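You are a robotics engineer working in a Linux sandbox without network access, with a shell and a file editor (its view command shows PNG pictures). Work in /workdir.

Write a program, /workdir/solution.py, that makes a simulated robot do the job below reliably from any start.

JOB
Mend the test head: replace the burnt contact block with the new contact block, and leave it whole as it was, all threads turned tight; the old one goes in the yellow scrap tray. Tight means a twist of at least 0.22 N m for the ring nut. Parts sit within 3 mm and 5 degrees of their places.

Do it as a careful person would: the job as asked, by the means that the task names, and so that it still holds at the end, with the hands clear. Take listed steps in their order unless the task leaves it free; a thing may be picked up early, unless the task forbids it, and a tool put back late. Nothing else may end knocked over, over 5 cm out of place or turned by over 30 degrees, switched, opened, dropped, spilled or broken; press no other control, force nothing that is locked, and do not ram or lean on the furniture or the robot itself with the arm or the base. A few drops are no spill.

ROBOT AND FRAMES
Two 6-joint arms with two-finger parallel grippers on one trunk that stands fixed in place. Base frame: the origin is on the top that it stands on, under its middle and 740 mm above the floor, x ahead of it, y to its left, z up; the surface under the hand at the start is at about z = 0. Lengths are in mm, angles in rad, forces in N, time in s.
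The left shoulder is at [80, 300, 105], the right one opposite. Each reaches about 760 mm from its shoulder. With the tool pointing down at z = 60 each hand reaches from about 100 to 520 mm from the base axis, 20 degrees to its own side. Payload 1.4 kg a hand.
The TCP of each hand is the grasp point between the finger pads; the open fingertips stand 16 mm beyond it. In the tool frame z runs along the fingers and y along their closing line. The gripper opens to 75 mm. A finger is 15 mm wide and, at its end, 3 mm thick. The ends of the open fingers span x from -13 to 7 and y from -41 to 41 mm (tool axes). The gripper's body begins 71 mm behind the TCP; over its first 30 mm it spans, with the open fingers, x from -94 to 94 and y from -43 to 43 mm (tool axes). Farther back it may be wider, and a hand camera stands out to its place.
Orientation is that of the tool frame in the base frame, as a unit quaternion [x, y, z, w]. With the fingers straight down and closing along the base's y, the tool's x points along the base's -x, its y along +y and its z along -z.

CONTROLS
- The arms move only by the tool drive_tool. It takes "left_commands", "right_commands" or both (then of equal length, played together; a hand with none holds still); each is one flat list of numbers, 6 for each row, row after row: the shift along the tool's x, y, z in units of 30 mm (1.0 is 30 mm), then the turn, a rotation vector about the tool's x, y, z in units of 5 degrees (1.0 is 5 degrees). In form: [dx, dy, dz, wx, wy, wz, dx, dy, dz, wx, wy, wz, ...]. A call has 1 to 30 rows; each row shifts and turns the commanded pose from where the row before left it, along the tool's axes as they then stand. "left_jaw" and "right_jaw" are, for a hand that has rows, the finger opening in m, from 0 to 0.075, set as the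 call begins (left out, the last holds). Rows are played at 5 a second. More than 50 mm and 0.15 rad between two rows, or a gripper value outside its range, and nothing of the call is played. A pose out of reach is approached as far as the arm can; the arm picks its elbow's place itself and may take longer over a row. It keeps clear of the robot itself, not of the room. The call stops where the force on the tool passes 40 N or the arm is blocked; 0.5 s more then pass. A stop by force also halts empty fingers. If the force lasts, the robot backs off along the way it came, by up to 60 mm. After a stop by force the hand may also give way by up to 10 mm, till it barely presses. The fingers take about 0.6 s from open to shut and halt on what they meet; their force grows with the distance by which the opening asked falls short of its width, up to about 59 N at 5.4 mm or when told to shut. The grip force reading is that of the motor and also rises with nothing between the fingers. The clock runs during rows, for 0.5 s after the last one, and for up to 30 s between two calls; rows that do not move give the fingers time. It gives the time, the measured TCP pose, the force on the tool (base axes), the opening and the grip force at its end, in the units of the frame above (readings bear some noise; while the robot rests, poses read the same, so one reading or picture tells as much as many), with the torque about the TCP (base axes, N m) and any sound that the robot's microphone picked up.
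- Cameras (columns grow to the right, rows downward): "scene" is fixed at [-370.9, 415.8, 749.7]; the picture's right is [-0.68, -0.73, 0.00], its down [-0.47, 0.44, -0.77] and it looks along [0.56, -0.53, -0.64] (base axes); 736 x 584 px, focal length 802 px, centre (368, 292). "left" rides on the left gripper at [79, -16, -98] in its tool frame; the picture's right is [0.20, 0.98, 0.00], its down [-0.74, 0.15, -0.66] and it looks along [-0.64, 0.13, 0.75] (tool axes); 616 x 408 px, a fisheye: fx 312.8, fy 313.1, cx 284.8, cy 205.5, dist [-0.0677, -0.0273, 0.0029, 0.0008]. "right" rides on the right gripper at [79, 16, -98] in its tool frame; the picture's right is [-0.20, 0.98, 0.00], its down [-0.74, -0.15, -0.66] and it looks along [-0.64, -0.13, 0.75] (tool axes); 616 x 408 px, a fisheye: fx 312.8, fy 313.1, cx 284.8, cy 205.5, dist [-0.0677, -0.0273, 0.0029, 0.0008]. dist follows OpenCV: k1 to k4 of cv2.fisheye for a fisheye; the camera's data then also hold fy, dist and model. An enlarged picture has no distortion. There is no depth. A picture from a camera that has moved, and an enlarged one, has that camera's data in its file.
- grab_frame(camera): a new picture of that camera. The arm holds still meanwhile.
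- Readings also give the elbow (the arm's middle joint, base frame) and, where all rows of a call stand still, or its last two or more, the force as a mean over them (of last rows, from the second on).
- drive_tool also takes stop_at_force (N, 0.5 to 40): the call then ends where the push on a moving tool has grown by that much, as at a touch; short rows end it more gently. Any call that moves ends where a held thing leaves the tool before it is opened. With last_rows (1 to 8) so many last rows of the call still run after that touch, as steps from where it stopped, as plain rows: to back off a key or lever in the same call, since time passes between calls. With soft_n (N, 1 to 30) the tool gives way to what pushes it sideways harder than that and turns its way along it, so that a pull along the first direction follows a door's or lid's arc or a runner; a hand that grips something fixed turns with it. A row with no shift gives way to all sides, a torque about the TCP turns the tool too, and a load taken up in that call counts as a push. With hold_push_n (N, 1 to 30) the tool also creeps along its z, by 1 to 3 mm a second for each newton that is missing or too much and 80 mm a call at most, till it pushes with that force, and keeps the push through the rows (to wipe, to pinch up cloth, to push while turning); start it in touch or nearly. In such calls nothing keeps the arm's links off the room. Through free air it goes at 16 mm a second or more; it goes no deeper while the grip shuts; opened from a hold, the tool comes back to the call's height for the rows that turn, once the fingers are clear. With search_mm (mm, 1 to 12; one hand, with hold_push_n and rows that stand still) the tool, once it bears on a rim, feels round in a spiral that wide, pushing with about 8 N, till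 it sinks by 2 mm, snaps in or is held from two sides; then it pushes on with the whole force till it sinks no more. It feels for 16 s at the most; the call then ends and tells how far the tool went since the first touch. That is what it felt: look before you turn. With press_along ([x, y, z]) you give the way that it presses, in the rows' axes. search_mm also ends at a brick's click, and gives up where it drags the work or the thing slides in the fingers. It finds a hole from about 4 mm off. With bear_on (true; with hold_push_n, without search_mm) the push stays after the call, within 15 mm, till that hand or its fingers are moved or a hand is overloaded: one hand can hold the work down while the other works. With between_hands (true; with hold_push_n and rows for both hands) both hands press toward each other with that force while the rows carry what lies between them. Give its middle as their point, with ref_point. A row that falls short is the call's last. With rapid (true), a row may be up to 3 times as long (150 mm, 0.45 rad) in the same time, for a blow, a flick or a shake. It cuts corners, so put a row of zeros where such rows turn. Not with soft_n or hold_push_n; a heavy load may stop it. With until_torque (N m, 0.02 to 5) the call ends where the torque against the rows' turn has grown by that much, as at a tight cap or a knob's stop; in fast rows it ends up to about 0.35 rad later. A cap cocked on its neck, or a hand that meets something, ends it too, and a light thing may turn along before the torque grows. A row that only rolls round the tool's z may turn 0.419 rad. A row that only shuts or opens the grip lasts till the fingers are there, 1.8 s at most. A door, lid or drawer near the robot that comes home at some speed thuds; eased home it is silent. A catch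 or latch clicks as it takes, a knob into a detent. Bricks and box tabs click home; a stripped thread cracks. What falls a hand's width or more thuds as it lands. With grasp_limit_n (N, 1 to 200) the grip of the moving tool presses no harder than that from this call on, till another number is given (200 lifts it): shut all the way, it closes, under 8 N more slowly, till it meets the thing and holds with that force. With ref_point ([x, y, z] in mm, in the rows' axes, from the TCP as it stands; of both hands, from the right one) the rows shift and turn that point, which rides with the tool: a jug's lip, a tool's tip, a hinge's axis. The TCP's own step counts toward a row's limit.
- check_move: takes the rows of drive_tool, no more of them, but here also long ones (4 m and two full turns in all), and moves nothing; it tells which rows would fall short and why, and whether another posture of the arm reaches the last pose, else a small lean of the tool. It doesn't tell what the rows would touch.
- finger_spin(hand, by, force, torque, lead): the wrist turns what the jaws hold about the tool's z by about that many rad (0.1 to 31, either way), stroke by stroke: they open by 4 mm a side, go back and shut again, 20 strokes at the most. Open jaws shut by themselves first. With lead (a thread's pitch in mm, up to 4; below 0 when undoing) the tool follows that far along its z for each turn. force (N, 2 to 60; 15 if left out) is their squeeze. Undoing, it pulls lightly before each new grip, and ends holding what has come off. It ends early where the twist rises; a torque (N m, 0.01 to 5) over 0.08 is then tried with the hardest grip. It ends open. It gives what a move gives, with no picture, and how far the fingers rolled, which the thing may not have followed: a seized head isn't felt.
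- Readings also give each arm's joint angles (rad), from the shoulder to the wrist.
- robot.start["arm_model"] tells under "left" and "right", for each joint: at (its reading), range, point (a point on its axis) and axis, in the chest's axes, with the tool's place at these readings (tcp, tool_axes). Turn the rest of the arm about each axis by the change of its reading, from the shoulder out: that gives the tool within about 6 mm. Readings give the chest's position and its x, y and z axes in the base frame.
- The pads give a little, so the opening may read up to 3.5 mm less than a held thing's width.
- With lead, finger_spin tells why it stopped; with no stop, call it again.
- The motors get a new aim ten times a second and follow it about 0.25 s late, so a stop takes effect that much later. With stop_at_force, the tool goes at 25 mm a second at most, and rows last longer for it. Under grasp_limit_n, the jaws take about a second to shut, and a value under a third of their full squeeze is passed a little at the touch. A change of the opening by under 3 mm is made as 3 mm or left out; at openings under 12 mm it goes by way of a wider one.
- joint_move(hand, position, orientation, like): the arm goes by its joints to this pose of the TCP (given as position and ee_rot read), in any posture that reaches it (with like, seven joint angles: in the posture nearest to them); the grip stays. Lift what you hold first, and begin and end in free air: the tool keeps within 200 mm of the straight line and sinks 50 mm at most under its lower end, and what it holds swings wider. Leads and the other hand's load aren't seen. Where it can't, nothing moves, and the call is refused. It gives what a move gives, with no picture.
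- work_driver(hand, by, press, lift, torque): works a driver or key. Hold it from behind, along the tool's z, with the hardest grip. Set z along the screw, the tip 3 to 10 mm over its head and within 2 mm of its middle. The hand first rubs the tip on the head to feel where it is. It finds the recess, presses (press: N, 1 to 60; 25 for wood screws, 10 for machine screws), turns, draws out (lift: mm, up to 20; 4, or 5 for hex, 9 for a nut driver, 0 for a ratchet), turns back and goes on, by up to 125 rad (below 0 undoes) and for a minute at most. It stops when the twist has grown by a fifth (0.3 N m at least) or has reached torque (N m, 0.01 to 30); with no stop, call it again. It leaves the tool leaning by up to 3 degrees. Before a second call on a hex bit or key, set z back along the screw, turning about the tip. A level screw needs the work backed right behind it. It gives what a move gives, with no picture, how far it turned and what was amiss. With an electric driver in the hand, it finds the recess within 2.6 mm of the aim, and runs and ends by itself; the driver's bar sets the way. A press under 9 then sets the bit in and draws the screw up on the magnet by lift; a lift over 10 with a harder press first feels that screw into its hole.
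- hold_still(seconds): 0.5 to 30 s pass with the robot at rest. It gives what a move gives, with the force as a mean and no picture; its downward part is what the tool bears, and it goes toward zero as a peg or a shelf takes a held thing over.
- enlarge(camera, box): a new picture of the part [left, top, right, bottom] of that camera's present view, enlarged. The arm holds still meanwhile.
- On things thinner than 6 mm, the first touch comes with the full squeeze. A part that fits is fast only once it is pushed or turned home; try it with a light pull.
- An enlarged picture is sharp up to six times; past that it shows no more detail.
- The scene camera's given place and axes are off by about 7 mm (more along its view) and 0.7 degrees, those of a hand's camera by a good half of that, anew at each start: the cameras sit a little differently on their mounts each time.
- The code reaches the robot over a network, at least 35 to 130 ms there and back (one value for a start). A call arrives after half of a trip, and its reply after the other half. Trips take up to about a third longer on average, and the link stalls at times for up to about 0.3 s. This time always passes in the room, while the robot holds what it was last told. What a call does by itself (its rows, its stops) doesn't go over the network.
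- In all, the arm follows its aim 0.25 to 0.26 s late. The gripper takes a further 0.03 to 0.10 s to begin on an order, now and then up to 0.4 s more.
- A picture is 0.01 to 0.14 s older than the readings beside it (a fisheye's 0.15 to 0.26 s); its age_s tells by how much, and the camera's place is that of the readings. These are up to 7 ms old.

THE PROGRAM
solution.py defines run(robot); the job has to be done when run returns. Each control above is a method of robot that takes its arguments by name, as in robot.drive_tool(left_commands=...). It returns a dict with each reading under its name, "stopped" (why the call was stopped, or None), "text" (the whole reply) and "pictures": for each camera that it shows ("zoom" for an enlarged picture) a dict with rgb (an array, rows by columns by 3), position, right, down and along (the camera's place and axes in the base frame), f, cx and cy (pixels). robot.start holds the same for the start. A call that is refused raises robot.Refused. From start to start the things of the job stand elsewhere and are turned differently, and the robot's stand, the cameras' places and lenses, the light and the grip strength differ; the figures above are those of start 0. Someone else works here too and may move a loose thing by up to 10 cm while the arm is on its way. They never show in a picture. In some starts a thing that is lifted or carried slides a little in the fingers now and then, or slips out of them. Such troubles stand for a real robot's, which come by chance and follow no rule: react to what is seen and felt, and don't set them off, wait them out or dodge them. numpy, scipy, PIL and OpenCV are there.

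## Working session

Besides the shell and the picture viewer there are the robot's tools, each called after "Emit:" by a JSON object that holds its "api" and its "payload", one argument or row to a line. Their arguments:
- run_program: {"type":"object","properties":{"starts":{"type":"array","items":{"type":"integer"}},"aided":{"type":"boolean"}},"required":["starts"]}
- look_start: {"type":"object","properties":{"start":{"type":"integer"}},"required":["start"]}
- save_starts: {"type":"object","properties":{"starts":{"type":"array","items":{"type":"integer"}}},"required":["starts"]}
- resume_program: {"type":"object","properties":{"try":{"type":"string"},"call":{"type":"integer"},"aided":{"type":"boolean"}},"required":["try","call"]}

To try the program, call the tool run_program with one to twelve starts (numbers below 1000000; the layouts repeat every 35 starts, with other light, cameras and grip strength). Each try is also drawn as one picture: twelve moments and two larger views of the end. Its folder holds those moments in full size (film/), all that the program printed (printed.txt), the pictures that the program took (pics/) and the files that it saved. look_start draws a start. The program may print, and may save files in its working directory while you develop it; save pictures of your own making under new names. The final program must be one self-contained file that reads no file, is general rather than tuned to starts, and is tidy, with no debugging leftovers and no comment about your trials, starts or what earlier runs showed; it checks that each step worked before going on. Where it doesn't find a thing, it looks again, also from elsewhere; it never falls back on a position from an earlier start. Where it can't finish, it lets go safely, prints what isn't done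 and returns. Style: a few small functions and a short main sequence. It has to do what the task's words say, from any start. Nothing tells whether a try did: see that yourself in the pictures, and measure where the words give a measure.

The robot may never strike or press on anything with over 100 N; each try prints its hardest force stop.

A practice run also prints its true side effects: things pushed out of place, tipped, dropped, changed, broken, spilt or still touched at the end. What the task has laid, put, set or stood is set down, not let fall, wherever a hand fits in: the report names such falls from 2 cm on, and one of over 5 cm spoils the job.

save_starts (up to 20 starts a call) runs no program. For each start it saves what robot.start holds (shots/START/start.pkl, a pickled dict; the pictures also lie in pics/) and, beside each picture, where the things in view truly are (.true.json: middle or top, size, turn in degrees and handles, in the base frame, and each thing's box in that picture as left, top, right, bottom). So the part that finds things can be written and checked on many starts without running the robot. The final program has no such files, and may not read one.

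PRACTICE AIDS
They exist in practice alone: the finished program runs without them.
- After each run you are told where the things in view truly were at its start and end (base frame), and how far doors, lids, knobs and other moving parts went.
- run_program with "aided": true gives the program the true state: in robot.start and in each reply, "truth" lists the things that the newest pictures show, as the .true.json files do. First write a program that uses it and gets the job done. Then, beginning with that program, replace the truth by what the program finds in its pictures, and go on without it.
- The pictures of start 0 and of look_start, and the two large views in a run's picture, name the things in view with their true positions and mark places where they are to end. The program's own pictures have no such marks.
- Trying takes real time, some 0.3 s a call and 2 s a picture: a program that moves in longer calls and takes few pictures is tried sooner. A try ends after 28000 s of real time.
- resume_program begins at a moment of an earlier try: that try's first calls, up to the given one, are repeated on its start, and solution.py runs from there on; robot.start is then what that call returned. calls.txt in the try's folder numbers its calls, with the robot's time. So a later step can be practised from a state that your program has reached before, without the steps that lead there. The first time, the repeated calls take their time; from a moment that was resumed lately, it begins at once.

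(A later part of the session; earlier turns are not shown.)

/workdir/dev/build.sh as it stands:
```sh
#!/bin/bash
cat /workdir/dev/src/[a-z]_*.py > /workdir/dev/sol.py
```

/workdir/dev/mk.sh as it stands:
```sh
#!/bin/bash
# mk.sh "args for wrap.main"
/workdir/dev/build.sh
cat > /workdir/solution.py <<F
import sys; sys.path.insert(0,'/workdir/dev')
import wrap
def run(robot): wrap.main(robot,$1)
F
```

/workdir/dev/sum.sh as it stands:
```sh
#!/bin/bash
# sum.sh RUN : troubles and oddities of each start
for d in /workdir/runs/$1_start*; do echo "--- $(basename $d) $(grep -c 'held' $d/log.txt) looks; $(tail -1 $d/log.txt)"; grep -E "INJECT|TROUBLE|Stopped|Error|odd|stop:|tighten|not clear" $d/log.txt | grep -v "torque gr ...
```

```bash
cd /workdir/dev; cat src/f_steps.py
```

```text
# ---------------------------------------------------------------- taking and setting down

GRIP_FORCE = 40
RELAY = 25                      # what it costs to set a part down and take it anew


def grasps(part, pose):
    """The hand poses (in the part's frame) that can grip the part when it lies at that pose, and a cost for each.

    Besides square on, a block can be taken askew and off its middle, to get it out of a tight spot.
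    """
    yaws, skews, offsets = (circle(24), 0, 0) if part.width else (circle(4), np.linspace(-5, 6, 12) * .26, (0, -8, 8))
    yaw, pitch, skew, offset = combinations(yaws, wrap(circle(48)), skews, offsets)
    hands = turn(z=skew) @ attitude(pose) @ turn(z=yaw) @ DOWN @ turn(y=pitch) @ shift(z=-9)
    hands[:, :3, 3] += apply(pose, [(0, 0, part.waist)]) + offset[:, None] * np.cross(hands[:, :3, 1], (0, 0, 1))
    heights = apply(hands, hand_points(part.opening))[..., 2] - part.lowest(pose)
    lift = np.maximum(2.5 - heights[:, :FINGERTIPS].min(1), 0)
    usable = ((heights.min(1) + lift > 2.4) & (lift < 8) & (abs(hands[:, 2, 1]) < .35)
              & (abs(pitch) <= part.present_hold.most_pitch))
    return (inv(pose) @ shift(z=lift) @ hands)[usable], (15 * abs(skew) + abs(offset))[usable]


def is_square(part, hands):
    """Whether the fingers close square on the sides of the part."""
    closing_line = abs(hands[..., :2, 1])
    return (norm(closing_line, axis=-1) if part.width else closing_line.max(-1)) > .985


def stances(part, pose, hands):
    """For each grasp, the most upright pose in which the part can be put on a floor without the hand touching it.

    With a grasp that is not square, the part has to stay as it lay at that pose.
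    """
    leans = np.array(sorted(wrap(circle(72)), key=abs))
    closing_line = hands[:, None, :3, 1] * (1, 1, 0)
    poses = turn(*np.moveaxis(closing_line * leans[:, None], -1, 0))
    poses[~is_square(part, hands)] = attitude(pose)
    poses = shift(z=-part.lowest(poses)) @ poses
    heights = apply(poses @ hands[:, None], hand_points(part.opening))[..., 2]
    heights[..., :FINGERTIPS] += 6
    return poses[np.arange(len(hands)), (heights.min(-1) > 1.5).argmax(1)]


def slant_costs(part, pose, hands):
    """A cost for each grasp: how far from upright it leaves the part, and how slanted the hand is."""
    return 40 * tilt_of(stances(part, pose, hands)) + 12 * tilt_of(pose @ hands @ DOWN)


def is_at_head(cell, pose):
    return norm(pose[..., :2, 3] - cell.head.pose[:2, 3], axis=-1) < 20


def rise_from(cell, pose):
    """How far a part has to rise from this pose before it can travel."""
    return np.maximum(is_at_head(cell, pose) * (HEAD_CLEAR + cell.head.pose[2, 3] - pose[..., 2, 3]), 25)


def hand_costs(cell, arm, part, poses, hands):
    """The costs of the hand poses (in the part's frame) for the part at these poses."""
    from_head = norm(apply(poses, [(0, 0, part.waist)])[..., :2] - cell.head.pose[:2, 3], axis=-1).max()
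    under = [cell.head] * bool(from_head < 55) + cell.on_head * bool(from_head < 20)
    return cell.costs(arm, poses @ hands, part.opening, rise_from(cell, poses), [part, *under])


def delivery_costs(cell, arm, part, goals, hands):
    """As hand_costs, for the places where a part ends up; these take a square, upright grasp and more room."""
    proper = (tilt_of(goals @ hands @ DOWN) < .12) & is_square(part, hands)
    return 2 * hand_costs(cell, arm, part, goals, hands) + np.where(proper, 0, np.inf)


def grasp_options(cell, arm, part, goals):
    """The arm's ways to take the part, as (cost, arm, grasp, goal); with no goal, the part has to be set down."""
    hands, oddness = grasps(part, part.pose)
    slants = tilt_of(part.pose @ hands @ DOWN)
    taking = hand_costs(cell, arm, part, part.pose, hands) + oddness + 1.5 * arm.resting
    if part in cell.stack:
        taking[(slants > .12) | (oddness > 0)] = np.inf
    possible, relayed = np.isfinite(taking), taking + RELAY
    relayed[possible] += slant_costs(part, part.pose, hands[possible])
    options = []
    if goals is not None:
        relayed += norm(goals[0, :2, 3] - arm.base[:2]) / 60
        for number in cheapest(np.where(oddness, np.inf, taking + 12 * slants), 30):
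            costs = taking[number] + delivery_costs(cell, arm, part, goals, hands[number])
            options += [(costs[n], arm, hands[number], goals[n]) for n in cheapest(costs, 2)]
    return options + [(relayed[n], arm, hands[n], None) for n in cheapest(relayed, 200)]


def choose_grasp(cell, part, goals):
    """The arm and the grasp that best get the part to one of the goals or, failing that, off its place."""
    options = [option for arm in cell.arms for option in grasp_options(cell, arm, part, goals)]
    for _ in range(min(len(options), 40)):
        misses = np.reshape(cell.failed_grasps, (-1, 1, 4, 4)) - [part.pose @ option[2] for option in options]
        repeats = (norm(misses * (50, 50, 50, 1), axis=(-2, -1)) < 30).sum(0)
        _, arm, hand, goal = options.pop(np.argmin([option[0] for option in options] + 6 * repeats))
        cell.failed_grasps.append(part.pose @ hand)
        cell.make_room_for(arm)
        arm.open_to(part.opening)
        legs = [(part.pose @ hand, Load(arm, part.opening))]
        if goal is not None:
            legs.append((goal @ hand, Load(arm, part.opening, part, inv(hand))))
        if cell.find_route(arm, *legs):
            return arm, hand
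    raise Trouble(f'no hand can take the {part.name}')


def reach_for(cell, part, goals):
    """Bring a hand over the part and measure it from there; return the arm and the grasp."""
    for _ in range(4):
        arm, hand = choose_grasp(cell, part, goals)
        expected = part.pose
        cell.travel(arm, shift(z=[35, 28, 22]) @ expected @ hand, np.zeros(3))
        if part in cell.stack:
            see_head(cell, arm, rough=True)
        elif not spot(cell, arm, part):
            raise Trouble(f'the {part.name} is no longer there')
        change = step_between(expected, part.pose)
        if norm(change[:3]) < 30 and norm(change[3:]) < .25 and arm.can_follow(shift(z=[22, 0]) @ part.pose @ hand):
            return arm, hand
    raise Trouble(f'the hand does not get at the {part.name}')


def close_on(arm, part, least, most):
    arm.jaws(0, grasp_limit_n=GRIP_FORCE)
    if not least - 4 < arm.width < most + 2.5:
        arm.jaws(part.opening)
        raise Trouble(f'the fingers did not close on the {part.name}')


def take(cell, part, goals=None):
    """Get the part into the hand that can best bring it to one of the goals, and return that arm."""
    arm, hand = reach_for(cell, part, goals)
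    width, goal = part.width or np.ptp(part.body @ hand[:3, 1]), part.pose @ hand
    if is_at_head(cell, part.pose) and not part.width:      # the boss under a block is wider than the block
        goal = shift(z=2) @ goal
    least = width if is_square(part, hand) else part.height
    arm.open_to(min(width + 20, part.opening))
    arm.settle(shift(z=22) @ goal, within=1.5, tries=2)
    met = arm.follow([goal], stop_at_force=8) and arm.pose[2, 3] - goal[2, 3] > 4
    if met or arm.settle(goal, within=1, tries=2) > 6:
        arm.lift(25)
        raise Trouble(f'the fingers did not get down beside the {part.name}')
    close_on(arm, part, least, width)
    grip = inv(arm.pose) @ part.pose
    grip[1, 3] -= apply(grip, [(0, 0, part.waist)])[0, 1]
    if part in cell.stack:
        if part is cell.nut:
            unscrew(cell, arm)
        cell.stack.remove(part)
    arm.held, arm.held_widths, arm.grip = part, (least - 7, arm.width + 6), grip
    cell.failed_grasps.clear()
    arm.lift(rise_from(cell, arm.pose @ arm.grip))
    return arm


def parking_places(cell, arm, part, count):
    """Places on bare table for the part, away from everything else, and a cost for each."""
    def doubt(reach):
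        kernel = cv2.getStructuringElement(cv2.MORPH_ELLIPSE, (int(reach / 5) | 1,) * 2).astype(np.float32)
        return 1 - cv2.filter2D(cell.bare, -1, kernel / kernel.sum(), borderType=cv2.BORDER_CONSTANT)[::2, ::2].ravel()

    radius, places = max(part.footprint) + 22, cell.cells[::2, ::2].reshape(-1, 3)
    to_base = norm(places - arm.base, axis=1)
    costs = 60 * doubt(radius) + (5 if part.upright else 30) * doubt(130)
    costs += norm(places - cell.head.pose[:3, 3], axis=1) / 90 + abs(to_base - 270) / 80
    costs += np.maximum(200 - norm(places, axis=1), 0) / 20 + np.where((to_base < 170) | (to_base > 440), np.inf, 0)
    rooms = [(radius, np.inf), (radius + 28, 1.5), (radius + 45, .7)] + [(radius + 80, 3)] * (not part.upright)
    for room, cost in rooms:
        costs[np.isfinite(cell.ground(places, room, without=[part]))] += cost
    best = cheapest(costs, count)
    return shift(*places[best, :2].T, arm.table), costs[best]


def set_down(cell, arm, poses, costs):
    """Carry the held part to the cheapest of the poses and let go of it once it stands."""
    part, hand = arm.held, inv(arm.grip)
    number = cell.travel(arm, shift(z=30) @ poses @ hand, costs + hand_costs(cell, arm, part, poses, hand))
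    grip_is_known = arm.find_grip(arm.look())
    goal = poses[number] @ inv(arm.grip)
    arm.settle(shift(z=22) @ goal, within=3, tries=2)
    if not arm.lower(45, force=5):
        raise Trouble(f'nothing was felt under the {part.name}')
    if grip_is_known and arm.pose[2, 3] - goal[2, 3] > 14:
        cell.bare[norm(cell.cells - poses[number][:3, 3], axis=-1) < 50] = 0
        raise Trouble(f'something is in the way of the {part.name}')
    arm.release()
    arm.lift(25)


def onward_costs(cell, part, poses, goals):
    """What it will cost to take the part from each of these poses, to stand it up or to bring it to a goal."""
    hands, oddness = grasps(part, poses[0])
    hands = hands[oddness == 0]
    slants = slant_costs(part, poses[0], hands)
    best, costs = cheapest(slants, 4), []
    for arm in cell.arms:
        rest = slants[best] - slants.min()
        if goals is not None and tilt_of(poses[0]) < .1:
            rest = delivery_costs(cell, arm, part, goals[:, None], hands[best]).min(0)
        costs.append(hand_costs(cell, arm, part, poses[:, None], hands[best]) + rest)
    remoteness = 0 if goals is None else norm(poses[:, :2, 3] - goals[0, :2, 3], axis=1) / 20
    return np.minimum(np.min(costs, (0, 2)), RELAY + remoteness)


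def park(cell, arm, goals=None):
    """Set the held part down on the table, as upright as can be and so that it can be taken on from there."""
    part = arm.held
    stance = stances(part, part.pose, inv(arm.grip)[None])[0]
    fussy = not part.width or tilt_of(stance) > 1
    places, costs = parking_places(cell, arm, part, 250 if fussy else 40)
    poses, costs = (places[:, None] @ turn(z=circle(12)) @ stance).reshape(-1, 4, 4), np.repeat(costs, 12)
    if fussy:
        costs += onward_costs(cell, part, poses, goals)
    set_down(cell, arm, poses, costs)


def in_tray(cell):
    """Poses in the middle of the tray for the burnt block, the same side up as it lies."""
    if cell.tray.pose is None:
        seek(cell, cell.tray)
    lying = attitude(cell.old_block.pose)
    return cell.tray.pose @ shift(z=4 - cell.old_block.lowest(lying)) @ turn(z=circle(12)) @ lying


def is_scrapped(cell):
    return (abs(apply(inv(cell.tray.pose), [cell.old_block.middle])[0]) < (52, 40, 30)).all()


def lay_in_tray(cell, arm):
    """Carry the held block to the tray, making sure of its place on the way, and set it down."""
    for _ in range(3):
        expected, hand = cell.tray.pose, inv(arm.grip)
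        cell.travel(arm, shift(z=50) @ in_tray(cell) @ hand, hand_costs(cell, arm, arm.held, in_tray(cell), hand))
        if not spot(cell, arm, cell.tray):
            seek(cell, cell.tray)
        elif norm(cell.tray.middle - apply(expected, [(0, 0, 11)])) < 25:
            set_down(cell, arm, in_tray(cell), np.zeros(12))
            arm.lift(20)
            return
    raise Trouble('the tray was not reached')


# ---------------------------------------------------------------- the ring nut

RUN_DOWN_TORQUE, TIGHT_TORQUE = .15, .37
MOST_TURNS = 8 * 2 * np.pi


def wrench_pose(cell, yaw):
    return cell.head.pose @ shift(z=cell.nut.seat + cell.nut.waist + 13) @ turn(z=yaw) @ DOWN


def yaw_on_head(cell, arm, near):
    return near + wrap(yaw_of(inv(cell.head.pose) @ arm.pose @ DOWN) - near)


def stroke_range(cell, arm):
    """The least and the greatest yaw to which the hand can turn round the nut."""
    now = yaw_on_head(cell, arm, 0)
    limits = []
    for way in (-1, 1):
        yaws = now + way * np.arange(0, 4, .15)
        costs = cell.costs(arm, wrench_pose(cell, yaws), OPEN, HEAD_CLEAR - cell.nut.seat, cell.on_head)
        count = max(np.argmin(np.r_[costs < LAST_RESORT / 2, False]), 1)
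        while count > 1 and not arm.can_follow(wrench_pose(cell, yaws[:count] + way * .1)):
            count -= 1
        limits.append(yaws[count - 1])
    if limits[1] - limits[0] < .6:
        raise Trouble('the hand has no room to turn the nut')
    return limits


def roll(arm, angle, pace=.3, **options):
    """Turn the nut, counterclockwise from above if the angle is positive, and go along with its thread."""
    count = int(abs(angle) / pace) + 1
    row = np.array([0, 0, -angle / (2 * np.pi) * THREAD_PITCH, 0, 0, -angle]) / count / ROW_UNITS
    return arm.drive(np.tile(row, (count, 1)), **options)


def take_nut_anew(cell, arm, yaw, middle):
    """Let go of the nut and take it at that yaw, or nearer the middle one if need be; return the yaw."""
    arm.jaws(OPEN)
    for yaw in np.linspace(yaw, middle, 5)[:3]:
        roll(arm, yaw - yaw_on_head(cell, arm, middle), pace=.4)
        if arm.settle(wrench_pose(cell, yaw), within=1.5, tries=3) < 4.5:
            break
    close_on(arm, cell.nut, cell.nut.width, cell.nut.width)
    return yaw


def unscrew(cell, arm):
    """Turn the nut back stroke by stroke until a light pull lifts it."""
    first, last = stroke_range(cell, arm)
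    middle, turned = (first + last) / 2, 0
    while turned < MOST_TURNS:
        angle = last - yaw_on_head(cell, arm, middle)
        roll(arm, angle)
        turned += angle
        height = arm.pose[2, 3]
        arm.lift(12)
        if arm.pose[2, 3] - height > 4 and abs(arm.width - cell.nut.width) < 4:
            return
        first = take_nut_anew(cell, arm, first, middle)
    raise Trouble('the ring nut does not come off')


def tighten(arm, idle):
    """Turn on in small steps until the twist is well above the idle one; tell whether it got there."""
    for _ in range(18):
        arm.drive(np.r_[[(0, 0, 0, 0, 0, .04)], np.zeros((2, 6))] / ROW_UNITS)
        if arm.moment[2] - idle > TIGHT_TORQUE:
            return True
    return False


def screw_on(cell, arm):
    """Run the nut down its thread stroke by stroke, then turn it tight."""
    last, first = stroke_range(cell, arm)
    middle, turned, idle = (first + last) / 2, 0, [0.0]
    if tilt_of(arm.pose @ DOWN) > .07:
        first = take_nut_anew(cell, arm, first, middle)
    while turned < MOST_TURNS:
        angle = last - yaw_on_head(cell, arm, middle)
        if roll(arm, angle, pace=.2, hold_push_n=4, until_torque=RUN_DOWN_TORQUE):
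            take_nut_anew(cell, arm, min(middle + .4, first), middle)
            if tighten(arm, np.median(idle)):
                return
        else:
            idle.append(arm.moment[2])
        turned += max(-angle, 1)
        first = take_nut_anew(cell, arm, first, middle)
    raise Trouble('the ring nut does not get tight')


# ---------------------------------------------------------------- putting parts on the head

def on_seat(cell, part):
    return cell.head.pose @ shift(z=part.seat) @ turn(z=circle(24 if part is cell.nut else 1))


def foot_height(cell, arm):
    return (inv(cell.head.pose) @ arm.pose @ arm.grip)[2, 3]


def come_down(arm, start, aim, depth):
    """Go up from start and in one even move down to that depth below the aim.

    The way is always the same, so that the soft joints lag alike each time and the lag drops out.
    """
    place = arm.coordinates(aim)
    for run_up in (22, 17, 12):
        aside = arm.at(*place + (-6 / place[1], -4, run_up, .04, .02, 0))
        if arm.slack(aside) > .01:
            break
    clear = shift(z=max(aim[2, 3] + 7 - start[2, 3], 0)) @ start
    descent = subdivided(shift(z=[.64 * run_up, -depth]) @ aim, 4, .14)
    arm.drive(arm.rows([*subdivided([start, clear, aside], 35, .14), aside, *descent]))


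def thread_on(cell, arm, yaw):
    """Get the held part past the top of what stands on the head.

    After each touch the aim is corrected; it also goes round in a widening spiral, and the push grows.
    """
    rim, pressed = max(other.seat + other.height for other in cell.on_head), 0
    see_head(cell, arm, rough=True)
    for touch in range(-1, 16):
        depth = 6.5 + .3 * touch if touch >= 0 else -5
        aside = .36 * np.sqrt(max(touch - 1, 0)) * np.array([np.cos(2.4 * touch), np.sin(2.4 * touch)])
        aim = cell.head.pose @ shift(*aside, rim) @ turn(z=yaw) @ inv(arm.grip)
        if arm.slack(shift(z=5) @ aim) < 0:
            break
        come_down(arm, shift(z=-pressed) @ arm.pose, aim, depth)
        see_head(cell, arm)
        if foot_height(cell, arm) < rim - 3.5:
            return
        pressed = (foot_height(cell, arm) - rim + depth) * (depth > 0)
    arm.lift(15)
    raise Trouble(f'the {arm.held.name} does not go on')


def fit_on(cell, arm):
    """Bring the held part down onto its seat, and see that it sits."""
    part, hand = arm.held, inv(arm.grip)
    seats = on_seat(cell, part)
    costs = hand_costs(cell, arm, part, seats, hand)
    above = shift(z=HEAD_CLEAR - part.seat + np.array([[8], [0]])) @ seats @ hand
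    number = cell.travel(arm, above.reshape(-1, 4, 4), np.r_[costs, costs + 1]) % len(seats)
    thread_on(cell, arm, circle(len(seats))[number])
    seated = part.seat + (8 if part is cell.nut else 3)
    for force in (6, 10, 15):
        if foot_height(cell, arm) > seated:
            arm.lower(foot_height(cell, arm) - part.seat + 12, force)
    if foot_height(cell, arm) > seated:
        arm.lift(rise_from(cell, arm.pose @ arm.grip))
        raise Trouble(f'the {part.name} sticks on its way down')
    cell.stack.append(part)
    arm.held = None
    if part is cell.nut:
        screw_on(cell, arm)
    arm.jaws(arm.width + 16)
    arm.lift(35)
    check_seat(cell, arm, part)


def check_seat(cell, arm, part):
    view = see_head(cell, arm)
    edges = [edge for edge in part.edges if edge[1] != 'hole']
    seen, match = fit(view, part.pose, edges, (3, 3, 6, .05, .05, 1e-4 if part.width else .05))
    error = step_between(part.pose, seen)
    if match < .35 or norm(error[:2]) > 4 or not -4 < error[2] < 2 or norm(error[3:]) > .08:
        if part is not cell.nut:
            cell.stack.remove(part)
        raise Trouble(f'the {part.name} does not sit as it should')


# ---------------------------------------------------------------- the job

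def let_go(cell):
    """Leave whatever the hands hold in a safe place."""
    for arm in cell.arms:
        if arm.held:
            park(cell, arm)
        elif not arm.resting:
            arm.jaws(arm.width + 16)


def fetch(cell, part, goals):
    """Take the part and return the arm; or, if that grip won't get it to a goal, lay it ready and return None."""
    arm = take(cell, part, goals)
    if delivery_costs(cell, arm, part, goals, inv(arm.grip)).min() < RELAY + 5:
        return arm
    park(cell, arm, goals)
    return None


def set_aside(cell, part):
    park(cell, take(cell, part))
    return part.upright


def scrap(cell, block):
    goals = in_tray(cell)
    if is_scrapped(cell):
        return True
    arm = fetch(cell, block, goals)
    if arm:
        lay_in_tray(cell, arm)
    return arm and spot(cell, arm, block) and is_scrapped(cell)


def put_on(cell, part):
    arm = fetch(cell, part, on_seat(cell, part))
    if arm:
        fit_on(cell, arm)
    return part in cell.stack


def persist(cell, step, part):
    """Do the step with the part. After any trouble, set the part down, look for it and begin again."""
    for attempt in range(14):
        try:
            if attempt:
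                let_go(cell)
            if part not in cell.stack:
                seek(cell, part)
            if step(cell, part):
                return
        except Trouble as trouble:
            print(f'Trying again: {trouble}.')
    raise Unfinished(f'the {part.name} could not be brought to its place')


def steps(cell):
    plan = ([('take off', set_aside, part) for part in (cell.hood, cell.nut, cell.plate)]
            + [('scrap', scrap, cell.old_block)]
            + [('put on', put_on, part) for part in (cell.new_block, cell.plate, cell.nut, cell.hood)])
    return [('find the parts', partial(survey, cell))] + [(f'{verb} the {part.name}', partial(persist, cell, step, part))
                                                          for verb, step, part in plan]


def run(robot):
    cell = Cell(robot)
    to_do = steps(cell)
    try:
        while to_do:
            to_do[0][1]()
            to_do.pop(0)
        print('The test head is mended.')
    except (Trouble, Unfinished, robot.Refused) as reason:
        print(f'Stopped: {reason}. Not done: {", ".join(name for name, _ in to_do)}.')
    for _ in range(3):
        try:
            let_go(cell)
            for arm in cell.arms:
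                cell.rest(arm)
            return
        except (Trouble, robot.Refused) as reason:
            print(f'The hands are not clear yet: {reason}.')
```

```bash
cd /workdir/dev; cp -r src src_v5; ./mk.sh "verb=1,inject=(.04,.04,1),seed=2"; python3 -c "import sol"; awk 'length>120{print FILENAME": "FNR": "length}' src/*.py; cat ../solution.py
```

```text
src/f_steps.py: 480: 121
import sys; sys.path.insert(0,'/workdir/dev')
import wrap
def run(robot): wrap.main(robot,verb=1,inject=(.04,.04,1),seed=2)
```

Emit:
{"api": "run_program", "payload": {
  "starts": [26,0,5,7,9,11,12,16,17,21,25,29]
}}

```text
start 26: the program ran to its end; ended at 730 s after 501 calls; force stops 0; side effects: none; picture: runs/039_start26/film.png
truly, at the start (base frame, mm): new contact block middle [280.0, 70.0, 10.0], turned -150.0 degrees; dust hood middle [175.0, 50.0, 66.0], turned -90.0 degrees; yellow scrap tray top [171.0, -193.0, 4.0], turned -100.0 degrees; nest plate middle [455.0, -390.0, 9.0], turned -95.0 degrees; yellow scrap tray middle [171.0, -193.0, 11.0], turned -100.0 degrees; leaflet middle [481.0, -25.0, 133.0], turned -84.0 degrees
truly, at the end (base frame, mm): dust hood middle [176.0, 51.0, 66.0], turned 178.0 degrees; ring nut middle [175.0, 50.0, 53.0], turned 24.0 degrees; burnt contact block middle [177.0, -186.0, 14.0], turned -125.0 degrees; yellow scrap tray top [171.0, -193.0, 4.0], turned -100.0 degrees; antistatic pad middle [155.0, 270.0, 4.0], turned -90.0 degrees; nest plate middle [455.0, -390.0, 9.0], turned -95.0 degrees; yellow scrap tray middle [171.0, -193.0, 11.0], turned -100.0 degrees
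The test head is mended.

start 0: the program ran to its end; ended at 623 s after 450 calls; force stops 0; side effects: none; picture: runs/039_start0/film.png
truly, at the start (base frame, mm): new contact block middle [186.0, 132.0, 10.0], turned 36.0 degrees; dust hood middle [125.0, -50.0, 66.0], turned -90.0 degrees; yellow scrap tray top [261.0, -320.0, 4.0], turned -129.0 degrees; yellow scrap tray middle [261.0, -320.0, 11.0], turned -129.0 degrees; nest plate middle [405.0, -490.0, 9.0], turned -96.0 degrees; leaflet middle [413.0, 54.0, 133.0], turned -78.0 degrees; antistatic pad middle [105.0, 170.0, 4.0], turned -90.0 degrees
truly, at the end (base frame, mm): new contact block middle [125.0, -50.0, 54.0], turned -89.0 degrees; guide plate middle [125.0, -50.0, 62.0], turned -90.0 degrees; dust hood middle [125.0, -51.0, 66.0], turned -89.0 degrees; ring nut middle [125.0, -50.0, 53.0], turned -56.0 degrees; burnt contact block middle [260.0, -321.0, 14.0], turned 110.0 degrees; yellow scrap tray top [261.0, -320.0, 4.0], turned -129.0 degrees; yellow scrap tray middle [261.0, -320.0, 11.0], turned -129.0 degrees; nest plate middle [405.0, -490.0, 9.0], turned -96.0 degrees; antistatic pad middle [105.0, 170.0, 4.0], turned -90.0 degrees; leaflet middle [413.0, 54.0, 133.0], turned -78.0 degrees
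The test head is mended.

start 5: the program ran to its end; ended at 496 s after 358 calls; force stops 0; side effects: none; picture: runs/039_start5/film.png
truly, at the start (base frame, mm): new contact block middle [263.0, 201.0, 10.0], turned -27.0 degrees; dust hood middle [175.0, 100.0, 66.0], turned -90.0 degrees; yellow scrap tray top [195.0, -159.0, 4.0], turned -52.0 degrees; nest plate middle [455.0, -340.0, 9.0], turned -95.0 degrees; leaflet middle [472.0, 56.0, 133.0], turned -105.0 degrees; antistatic pad middle [155.0, 320.0, 4.0], turned -90.0 degrees; yellow scrap tray middle [195.0, -159.0, 11.0], turned -52.0 degrees
truly, at the end (base frame, mm): dust hood middle [176.0, 102.0, 66.0], turned -90.0 degrees; ring nut middle [175.0, 100.0, 53.0], turned -131.0 degrees; burnt contact block middle [194.0, -161.0, 14.0], turned 99.0 degrees; yellow scrap tray top [195.0, -162.0, 4.0], turned -52.0 degrees; antistatic pad middle [155.0, 320.0, 4.0], turned -90.0 degrees; nest plate middle [455.0, -340.0, 9.0], turned -95.0 degrees; yellow scrap tray middle [195.0, -162.0, 11.0], turned -52.0 degrees; leaflet middle [472.0, 56.0, 133.0], turned -105.0 degrees
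The test head is mended.

start 7: the program ran to its end; ended at 541 s after 376 calls; force stops 0; side effects: none; picture: runs/039_start7/film.png
truly, at the start (base frame, mm): new contact block middle [333.0, 256.0, 10.0], turned 166.0 degrees; dust hood middle [175.0, 100.0, 66.0], turned -90.0 degrees; yellow scrap tray top [181.0, -167.0, 4.0], turned -107.0 degrees; nest plate middle [455.0, -340.0, 9.0], turned -95.0 degrees; leaflet middle [499.0, 51.0, 133.0], turned -98.0 degrees; antistatic pad middle [155.0, 320.0, 4.0], turned -90.0 degrees; yellow scrap tray middle [181.0, -167.0, 11.0], turned -107.0 degrees
truly, at the end (base frame, mm): dust hood middle [176.0, 102.0, 66.0], turned -88.0 degrees; burnt contact block middle [182.0, -169.0, 14.0], turned -75.0 degrees; yellow scrap tray top [181.0, -167.0, 4.0], turned -107.0 degrees; antistatic pad middle [155.0, 320.0, 4.0], turned -90.0 degrees; nest plate middle [455.0, -340.0, 9.0], turned -95.0 degrees; yellow scrap tray middle [181.0, -167.0, 11.0], turned -107.0 degrees; leaflet middle [499.0, 51.0, 133.0], turned -98.0 degrees
The test head is mended.

start 9: the program ran to its end; ended at 272 s after 217 calls; force stops 0; side effects: none; picture: runs/039_start9/film.png
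truly, at the start (base frame, mm): new contact block middle [239.0, 312.0, 10.0], turned -120.0 degrees; dust hood middle [175.0, 100.0, 66.0], turned -90.0 degrees; yellow scrap tray top [151.0, -96.0, 4.0], turned -92.0 degrees; nest plate middle [455.0, -340.0, 9.0], turned -95.0 degrees; antistatic pad middle [155.0, 320.0, 4.0], turned -90.0 degrees; leaflet middle [440.0, 98.0, 133.0], turned -94.0 degrees; yellow scrap tray middle [151.0, -96.0, 11.0], turned -92.0 degrees
truly, at the end (base frame, mm): new contact block middle [262.0, 233.0, 10.0], turned -78.0 degrees; guide plate middle [295.0, 313.0, 6.0], turned -109.0 degrees; dust hood middle [297.0, 449.0, 32.0], turned 93.0 degrees; ring nut middle [173.0, 549.0, 16.0], turned -150.0 degrees; burnt contact block middle [152.0, -97.0, 14.0], turned -154.0 degrees; yellow scrap tray top [151.0, -96.0, 4.0], turned -92.0 degrees; antistatic pad middle [155.0, 320.0, 4.0], turned -90.0 degrees; nest plate middle [455.0, -340.0, 9.0], turned -95.0 degrees; yellow scrap tray middle [151.0, -96.0, 11.0], turned -92.0 degrees; leaflet middle [440.0, 98.0, 133.0], turned -94.0 degrees
Stopped: the new contact block could not be brought to its place. Not done: put on the new contact b

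start 11: the program ran to its end; ended at 549 s after 393 calls; force stops 0; side effects: none; picture: runs/039_start11/film.png
truly, at the start (base frame, mm): new contact block middle [69.0, 151.0, 10.0], turned 71.0 degrees; dust hood middle [175.0, 0.0, 66.0], turned -90.0 degrees; yellow scrap tray top [237.0, -270.0, 4.0], turned -69.0 degrees; nest plate middle [455.0, -440.0, 9.0], turned -95.0 degrees; yellow scrap tray middle [237.0, -270.0, 11.0], turned -69.0 degrees; leaflet middle [471.0, -20.0, 133.0], turned -105.0 degrees
truly, at the end (base frame, mm): dust hood middle [174.0, 1.0, 66.0], turned -91.0 degrees; ring nut middle [175.0, 0.0, 53.0], turned 167.0 degrees; burnt contact block middle [241.0, -256.0, 14.0], turned -119.0 degrees; yellow scrap tray top [237.0, -270.0, 4.0], turned -69.0 degrees; yellow scrap tray middle [237.0, -270.0, 11.0], turned -69.0 degrees; nest plate middle [455.0, -440.0, 9.0], turned -95.0 degrees; antistatic pad middle [155.0, 220.0, 4.0], turned -90.0 degrees
The test head is mended.

start 12: the program ran to its end; ended at 748 s after 552 calls; force stops 0; side effects: none; picture: runs/039_start12/film.png
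truly, at the start (base frame, mm): new contact block middle [103.0, 509.0, 10.0], turned -152.0 degrees; dust hood middle [175.0, 200.0, 66.0], turned -90.0 degrees; yellow scrap tray top [254.0, -67.0, 4.0], turned -108.0 degrees; nest plate middle [455.0, -240.0, 9.0], turned -95.0 degrees; leaflet middle [449.0, 292.0, 133.0], turned -74.0 degrees; antistatic pad middle [155.0, 420.0, 4.0], turned -90.0 degrees; yellow scrap tray middle [254.0, -67.0, 11.0], turned -108.0 degrees
truly, at the end (base frame, mm): dust hood middle [175.0, 202.0, 66.0], turned -95.0 degrees; ring nut middle [175.0, 200.0, 53.0], turned -166.0 degrees; burnt contact block middle [254.0, -73.0, 14.0], turned 107.0 degrees; yellow scrap tray top [254.0, -67.0, 4.0], turned -108.0 degrees; antistatic pad middle [155.0, 420.0, 4.0], turned -90.0 degrees; leaflet middle [449.0, 292.0, 133.0], turned -74.0 degrees; nest plate middle [455.0, -240.0, 9.0], turned -95.0 degrees; yellow scrap tray middle [254.0, -67.0, 11.0], turned -108.0 degrees
The test head is mended.

start 16: the program ran to its end; ended at 671 s after 486 calls; force stops 2, the hardest at 40 N; side effects: none; picture: runs/039_start16/film.png
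truly, at the start (base frame, mm): new contact block middle [12.0, 100.0, 10.0], turned 53.0 degrees; dust hood middle [175.0, -100.0, 66.0], turned -90.0 degrees; yellow scrap tray top [256.0, -282.0, 4.0], turned -128.0 degrees; yellow scrap tray middle [256.0, -282.0, 11.0], turned -128.0 degrees; leaflet middle [455.0, -138.0, 133.0], turned -93.0 degrees; nest plate middle [455.0, -540.0, 9.0], turned -95.0 degrees; antistatic pad middle [155.0, 120.0, 4.0], turned -90.0 degrees
truly, at the end (base frame, mm): guide plate middle [175.0, -100.0, 62.0], turned -89.0 degrees; dust hood middle [175.0, -102.0, 66.0], turned -90.0 degrees; ring nut middle [175.0, -100.0, 53.0], turned -145.0 degrees; burnt contact block middle [271.0, -273.0, 14.0], turned -95.0 degrees; yellow scrap tray top [256.0, -282.0, 4.0], turned -128.0 degrees; yellow scrap tray middle [256.0, -282.0, 11.0], turned -128.0 degrees; nest plate middle [455.0, -540.0, 9.0], turned -95.0 degrees; antistatic pad middle [155.0, 120.0, 4.0], turned -90.0 degrees; leaflet middle [455.0, -138.0, 133.0], turned -93.0 degrees
The test head is mended.

start 17: the program ran to its end; ended at 539 s after 375 calls; force stops 0; side effects: none; picture: runs/039_start17/film.png
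truly, at the start (base frame, mm): new contact block middle [94.0, 123.0, 10.0], turned 101.0 degrees; dust hood middle [175.0, 0.0, 66.0], turned -90.0 degrees; yellow scrap tray top [260.0, -294.0, 4.0], turned -126.0 degrees; yellow scrap tray middle [260.0, -294.0, 11.0], turned -126.0 degrees; nest plate middle [455.0, -440.0, 9.0], turned -95.0 degrees; antistatic pad middle [155.0, 220.0, 4.0], turned -90.0 degrees; leaflet middle [418.0, 76.0, 133.0], turned -102.0 degrees
truly, at the end (base frame, mm): dust hood middle [173.0, 1.0, 66.0], turned -91.0 degrees; ring nut middle [175.0, 0.0, 53.0], turned 113.0 degrees; burnt contact block middle [258.0, -297.0, 14.0], turned -127.0 degrees; yellow scrap tray top [260.0, -294.0, 4.0], turned -126.0 degrees; yellow scrap tray middle [260.0, -294.0, 11.0], turned -126.0 degrees; nest plate middle [455.0, -440.0, 9.0], turned -95.0 degrees; antistatic pad middle [155.0, 220.0, 4.0], turned -90.0 degrees; leaflet middle [418.0, 76.0, 133.0], turned -102.0 degrees
The test head is mended.

start 21: the program ran to its end; ended at 932 s after 265 calls; force stops 0; side effects: none; picture: runs/039_start21/film.png
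truly, at the start (base frame, mm): new contact block middle [98.0, -59.0, 10.0], turned 179.0 degrees; dust hood middle [175.0, -200.0, 66.0], turned -90.0 degrees; yellow scrap tray top [147.0, -487.0, 4.0], turned -78.0 degrees; leaflet middle [466.0, -146.0, 133.0], turned -85.0 degrees; yellow scrap tray middle [147.0, -487.0, 11.0], turned -78.0 degrees; antistatic pad middle [155.0, 20.0, 4.0], turned -90.0 degrees; nest plate middle [455.0, -640.0, 9.0], turned -95.0 degrees
truly, at the end (base frame, mm): new contact block middle [98.0, -59.0, 10.0], turned 179.0 degrees; guide plate middle [298.0, -478.0, 6.0], turned 146.0 degrees; dust hood middle [261.0, -359.0, 32.0], turned -124.0 degrees; ring nut middle [238.0, -49.0, 16.0], turned -64.0 degrees; burnt contact block middle [175.0, -201.0, 54.0], turned -89.0 degrees; yellow scrap tray top [147.0, -487.0, 4.0], turned -78.0 degrees; yellow scrap tray middle [147.0, -487.0, 11.0], turned -78.0 degrees; nest plate middle [455.0, -640.0, 9.0], turned -95.0 degrees; leaflet middle [466.0, -146.0, 133.0], turned -85.0 degrees; antistatic pad middle [155.0, 20.0, 4.0], turned -90.0 degrees
Stopped: the burnt contact block could not be brought to its place. Not done: scrap the burnt contac

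start 25: the program ran to its end; ended at 627 s after 443 calls; force stops 0; side effects: none; picture: runs/039_start25/film.png
truly, at the start (base frame, mm): new contact block middle [333.0, 67.0, 10.0], turned 63.0 degrees; dust hood middle [175.0, 100.0, 66.0], turned -90.0 degrees; yellow scrap tray top [161.0, -155.0, 4.0], turned -69.0 degrees; nest plate middle [455.0, -340.0, 9.0], turned -95.0 degrees; leaflet middle [511.0, 55.0, 133.0], turned -83.0 degrees; antistatic pad middle [155.0, 320.0, 4.0], turned -90.0 degrees; yellow scrap tray middle [161.0, -155.0, 11.0], turned -69.0 degrees
truly, at the end (base frame, mm): dust hood middle [174.0, 100.0, 66.0], turned -76.0 degrees; ring nut middle [175.0, 100.0, 53.0], turned 10.0 degrees; burnt contact block middle [168.0, -135.0, 14.0], turned 116.0 degrees; yellow scrap tray top [161.0, -155.0, 4.0], turned -69.0 degrees; antistatic pad middle [155.0, 320.0, 4.0], turned -90.0 degrees; nest plate middle [455.0, -340.0, 9.0], turned -95.0 degrees; yellow scrap tray middle [161.0, -155.0, 11.0], turned -69.0 degrees; leaflet middle [511.0, 55.0, 133.0], turned -83.0 degrees
The test head is mended.

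start 29: the program ran to its end; ended at 500 s after 391 calls; force stops 0; side effects: none; picture: runs/039_start29/film.png
truly, at the start (base frame, mm): new contact block middle [62.0, -111.0, 10.0], turned -54.0 degrees; dust hood middle [175.0, -200.0, 66.0], turned -90.0 degrees; leaflet middle [502.0, -242.0, 133.0], turned -101.0 degrees; yellow scrap tray middle [127.0, -419.0, 11.0], turned -88.0 degrees; antistatic pad middle [155.0, 20.0, 4.0], turned -90.0 degrees; nest plate middle [455.0, -640.0, 9.0], turned -95.0 degrees
truly, at the end (base frame, mm): dust hood middle [174.0, -200.0, 66.0], turned -103.0 degrees; burnt contact block middle [132.0, -423.0, 14.0], turned -168.0 degrees; yellow scrap tray top [127.0, -420.0, 4.0], turned -88.0 degrees; yellow scrap tray middle [127.0, -420.0, 11.0], turned -88.0 degrees; leaflet middle [502.0, -242.0, 133.0], turned -101.0 degrees; nest plate middle [455.0, -640.0, 9.0], turned -95.0 degrees
The test head is mended.
```

```bash
cd /workdir/dev; ./sum.sh 039 14 130
```

```text
--- 039_start0 14 looks; [450 623] end real 1037s cpu 74s
[34 37] INJECT dust hood [-0.2 -3.3 45.4] y0.1 t0.6
[211 272] INJECT new contact block [-0.5  1.3 61.2] y0.3 t0.6
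[212 277] TROUBLE the new contact block has left the fingers [0.4, 54.4]
[271 384] INJECT guide plate [-1.5 -2.7 79. ] y-0.0 t1.0
[272 389] TROUBLE the guide plate has left the fingers [54.0, 0.0]
[338 466]  {'right hand out of reach, ': "row 8 (row 8: the arm would meet the robot's body; short by 0.0 mm and 0.227 rad)"}
[339 467]  {'right hand out of reach, ': "row 1 (row 1: the arm would meet the robot's body; short by 0.0 mm and 0.14 rad)"}
[340 468]  {'right hand out of reach, ': "row 1 (row 1: the arm would meet the robot's body; short by 1.0 mm and 0.14 rad)"}
[341 468]  {'right hand out of reach, ': "row 1 (row 1: the arm would meet the robot's body; short by 0.0 mm and 0.14 rad)"}
[345 479]  {'right hand out of reach, ': "row 8 (row 8: the arm would meet the robot's body; short by 0.0 mm and 0.244 rad)"}
[346 479]  {'right hand out of reach, ': "row 1 (row 1: the arm would meet the robot's body; short by 1.0 mm and 0.122 rad)"}
[347 480]  {'right hand out of reach, ': "row 1 (row 1: the arm would meet the robot's body; short by 1.0 mm and 0.122 rad)"}
[348 481]  {'right hand out of reach, ': "row 1 (row 1: the arm would meet the robot's body; short by 1.0 mm and 0.122 rad)"}
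[349 482]  {'right hand out of reach, ': "row 1 (row 1: the arm would meet the robot's body; short by 0.0 mm and 0.297 rad)"}
--- 039_start11 12 looks; [393 549] end real 863s cpu 38s
[143 196] INJECT burnt contact block [  61.4 -255.1   56.8] y-30.0 t0.8
[144 205] TROUBLE the burnt contact block has left the fingers [62.3, 0.9]
[248 346] INJECT guide plate [108.1 396.7  43.7] y-156.1 t1.0
[249 352] TROUBLE the guide plate has left the fingers [0.0, 54.0]
[351 498]   tighten True idle 0.02 [167.4 -12.5  75.6] y-46.6 t0.4 [0.1, 0.0, 0.47]
--- 039_start12 12 looks; [552 748] end real 1208s cpu 60s
[127 152] INJECT ring nut [ 87.7 161.5  40.2] y96.1 t0.6
[128 160] TROUBLE the ring nut has left the fingers [0.0, 75.0]
[140 180] TROUBLE the ring nut is no longer there [54.1, 75.0]
[199 275] TROUBLE nothing was felt under the ring nut [56.6, 75.0]
[369 492] INJECT guide plate [107.3  34.5  45.6] y-1.6 t0.8
[370 500] TROUBLE the guide plate has left the fingers [0.0, 75.0]
[491 676]   tighten True idle 0.07 [177.9 208.6  69.1] y30.8 t0.2 [0.02, 0.01, 0.52]
[515 703] TROUBLE the fingers did not close on the dust hood [54.4, 75.0]
--- 039_start16 14 looks; [486 671] end real 1057s cpu 47s
[152 208] INJECT burnt contact block [  96.7 -185.9   45.4] y4.4 t2.9
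[153 215] TROUBLE the burnt contact block has left the fingers [74.9, 0.0]
[225 319] INJECT guide plate [ 0.3  2.6 79.7] y0.5 t0.7
[226 324] TROUBLE the guide plate has left the fingers [54.0, 0.0]
[286 397] INJECT ring nut [-0.1 -1.3 73.1] y-165.3 t0.5
[287 403] TROUBLE the ring nut has left the fingers [0.0, 62.4]
[328 466]  {'stops so far': '1, the hardest at 40 N'}
[328 466]    stop: stopped in row 3 (left hand): the force on the tool passed its limit at 40 N (the readings are from after the s
[329 468]  {'stops so far': '1, the hardest at 40 N'}
[330 469]  {'stops so far': '1, the hardest at 40 N'}
[331 470]  {'stops so far': '1, the hardest at 40 N'}
[332 471]  {'stops so far': '1, the hardest at 40 N'}
[333 474]  {'stops so far': '1, the hardest at 40 N'}
[334 475]  {'stops so far': '1, the hardest at 40 N'}
--- 039_start17 12 looks; [375 539] end real 863s cpu 30s
[212 303] INJECT guide plate [ 96.6 226.8  42. ] y27.7 t1.6
[213 307] TROUBLE the guide plate has left the fingers [0.0, 54.0]
[264 364] INJECT ring nut [ 34.3 135.1  45.4] y3.6 t0.2
[265 369] TROUBLE the ring nut has left the fingers [0.0, 54.0]
[334 480]   tighten True idle 0.03 [175.2  -4.5  70. ] y-51.8 t0.3 [0.07, -0.03, 0.41]
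--- 039_start21 0 looks; [265 932] end real 2066s cpu 737s
[61 66]  {'right hand out of reach, ': "row 1 (row 1: the arm would meet the robot's body; short by 4.0 mm and 0.0 rad)"}
[116 147] INJECT guide plate [ 104.6 -285.6   22.6] y-123.9 t0.4
[117 151] TROUBLE the guide plate has left the fingers [74.9, 0.0]
[159 197] INJECT burnt contact block [-1.1 -0.1 65.3] y0.1 t1.0
[160 201] TROUBLE the burnt contact block has left the fingers [74.9, 0.0]
[185 319] TROUBLE the hand does not get at the burnt contact block [74.9, 54.0]
[218 509] TROUBLE the fingers did not close on the burnt contact block [74.9, 54.4]
[232 583] TROUBLE no hand can take the burnt contact block [74.9, 53.6]
[235 615] TROUBLE no hand can take the burnt contact block [74.9, 69.5]
[238 645] TROUBLE no hand can take the burnt contact block [74.9, 74.9]
[241 676] TROUBLE no hand can take the burnt contact block [74.9, 74.9]
[244 705] TROUBLE no hand can take the burnt contact block [74.9, 74.9]
[247 737] TROUBLE no hand can take the burnt contact block [74.9, 74.9]
[250 769] TROUBLE no hand can take the burnt contact block [74.9, 74.9]
--- 039_start25 19 looks; [443 627] end real 1018s cpu 41s
[144 203] INJECT burnt contact block [ -21.6 -256.7   36.1] y-158.4 t5.5
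[145 208] TROUBLE the burnt contact block has left the fingers [62.5, 0.0]
[222 316] INJECT guide plate [-1.9  2.  78.8] y-0.0 t0.3
[223 321] TROUBLE the guide plate has left the fingers [0.0, 54.2]
[295 414] INJECT ring nut [-0.5  0.3 59.1] y-135.2 t0.2
[298 420] TROUBLE the ring nut is not where it should be in the hand [56.3, 62.7]
[378 548]   tighten True idle 0.03 [174.6  92.2  69.4] y-50.5 t0.4 [-0.04, -0.13, 0.48]
[407 578] INJECT dust hood [ 0.9 -3.5 77.6] y-0.3 t0.7
[408 583] TROUBLE the dust hood has left the fingers [0.0, 62.7]
--- 039_start26 27 looks; [501 730] end real 1188s cpu 74s
[36 40] INJECT dust hood [ 2.1 13.4 81.6] y2.9 t0.2
[37 43] TROUBLE the dust hood has left the fingers [0.0, 75.0]
[229 322] INJECT new contact block [ 1.   1.1 64.9] y-0.0 t0.1
[230 327] TROUBLE the new contact block has left the fingers [0.2, 54.0]
[329 468] INJECT ring nut [ 64.3 140.8  44.6] y111.8 t1.0
[330 474] TROUBLE the ring nut has left the fingers [0.0, 54.0]
[392 574]   tighten True idle 0.04 [177.5  52.6  66.2] y-45.2 t0.8 [0.13, -0.02, 0.42]
[423 615] INJECT dust hood [ 0.1 -2.9 86. ] y-0.6 t0.6
[424 619] TROUBLE the dust hood has left the fingers [0.0, 54.0]
--- 039_start29 17 looks; [391 500] end real 805s cpu 27s
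[35 40]    stop: stopped in row 13 (right hand): the held thing left the tool; the commanded pose is now the measured one
[35 40] TROUBLE the dust hood has left the fingers [75.1, 0.0]
[128 162] INJECT guide plate [34.3  5.6 80.8] y-9.3 t0.6
[129 166] TROUBLE the guide plate has left the fingers [75.1, 0.0]
[169 215]    stop: stopped in row 23 (right hand): the held thing left the tool; the commanded pose is now the measured one
[169 215] TROUBLE the burnt contact block has left the fingers [75.1, 0.0]
[349 451]   tighten True idle 0.04 [ 175.8 -201.    69.6] y55.3 t0.3 [-0.17, -0.25, 0.46]
--- 039_start5 14 looks; [358 496] end real 782s cpu 25s
[98 137] TROUBLE the ring nut has left the fingers [50.7, 75.0]
[318 445]   tighten True idle 0.04 [179.3 110.   70.5] y-38.0 t0.8 [0.31, -0.14, 0.45]
--- 039_start7 12 looks; [376 541] end real 856s cpu 31s
[140 195] TROUBLE the fingers did not close on the burnt contact block [62.5, 54.0]
[157 217] TROUBLE the fingers did not close on the burnt contact block [62.5, 54.0]
[333 482]   tighten True idle 0.05 [165.7  76.3  72.4] y-46.6 t0.7 [0.2, -0.13, 0.51]
--- 039_start9 0 looks; [217 272] end real 441s cpu 20s
[173 226] INJECT new contact block [ 67.5 107.2  55.9] y12.5 t0.5
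[174 233] TROUBLE the new contact block has left the fingers [0.6, 75.1]
[178 236] TROUBLE no hand can take the new contact block [54.5, 75.1]
[181 239] TROUBLE no hand can take the new contact block [70.5, 75.1]
[184 242] TROUBLE no hand can take the new contact block [75.1, 75.1]
[187 244] TROUBLE no hand can take the new contact block [75.1, 75.1]
[190 247] TROUBLE no hand can take the new contact block [75.1, 75.1]
[193 249] TROUBLE no hand can take the new contact block [75.1, 75.1]
[196 252] TROUBLE no hand can take the new contact block [75.1, 75.1]
[199 254] TROUBLE no hand can take the new contact block [75.1, 75.1]
[202 257] TROUBLE no hand can take the new contact block [75.1, 75.1]
[205 259] TROUBLE no hand can take the new contact block [75.1, 75.1]
[208 262] TROUBLE no hand can take the new contact block [75.1, 75.1]
[211 264] TROUBLE no hand can take the new contact block [75.1, 75.1]
```

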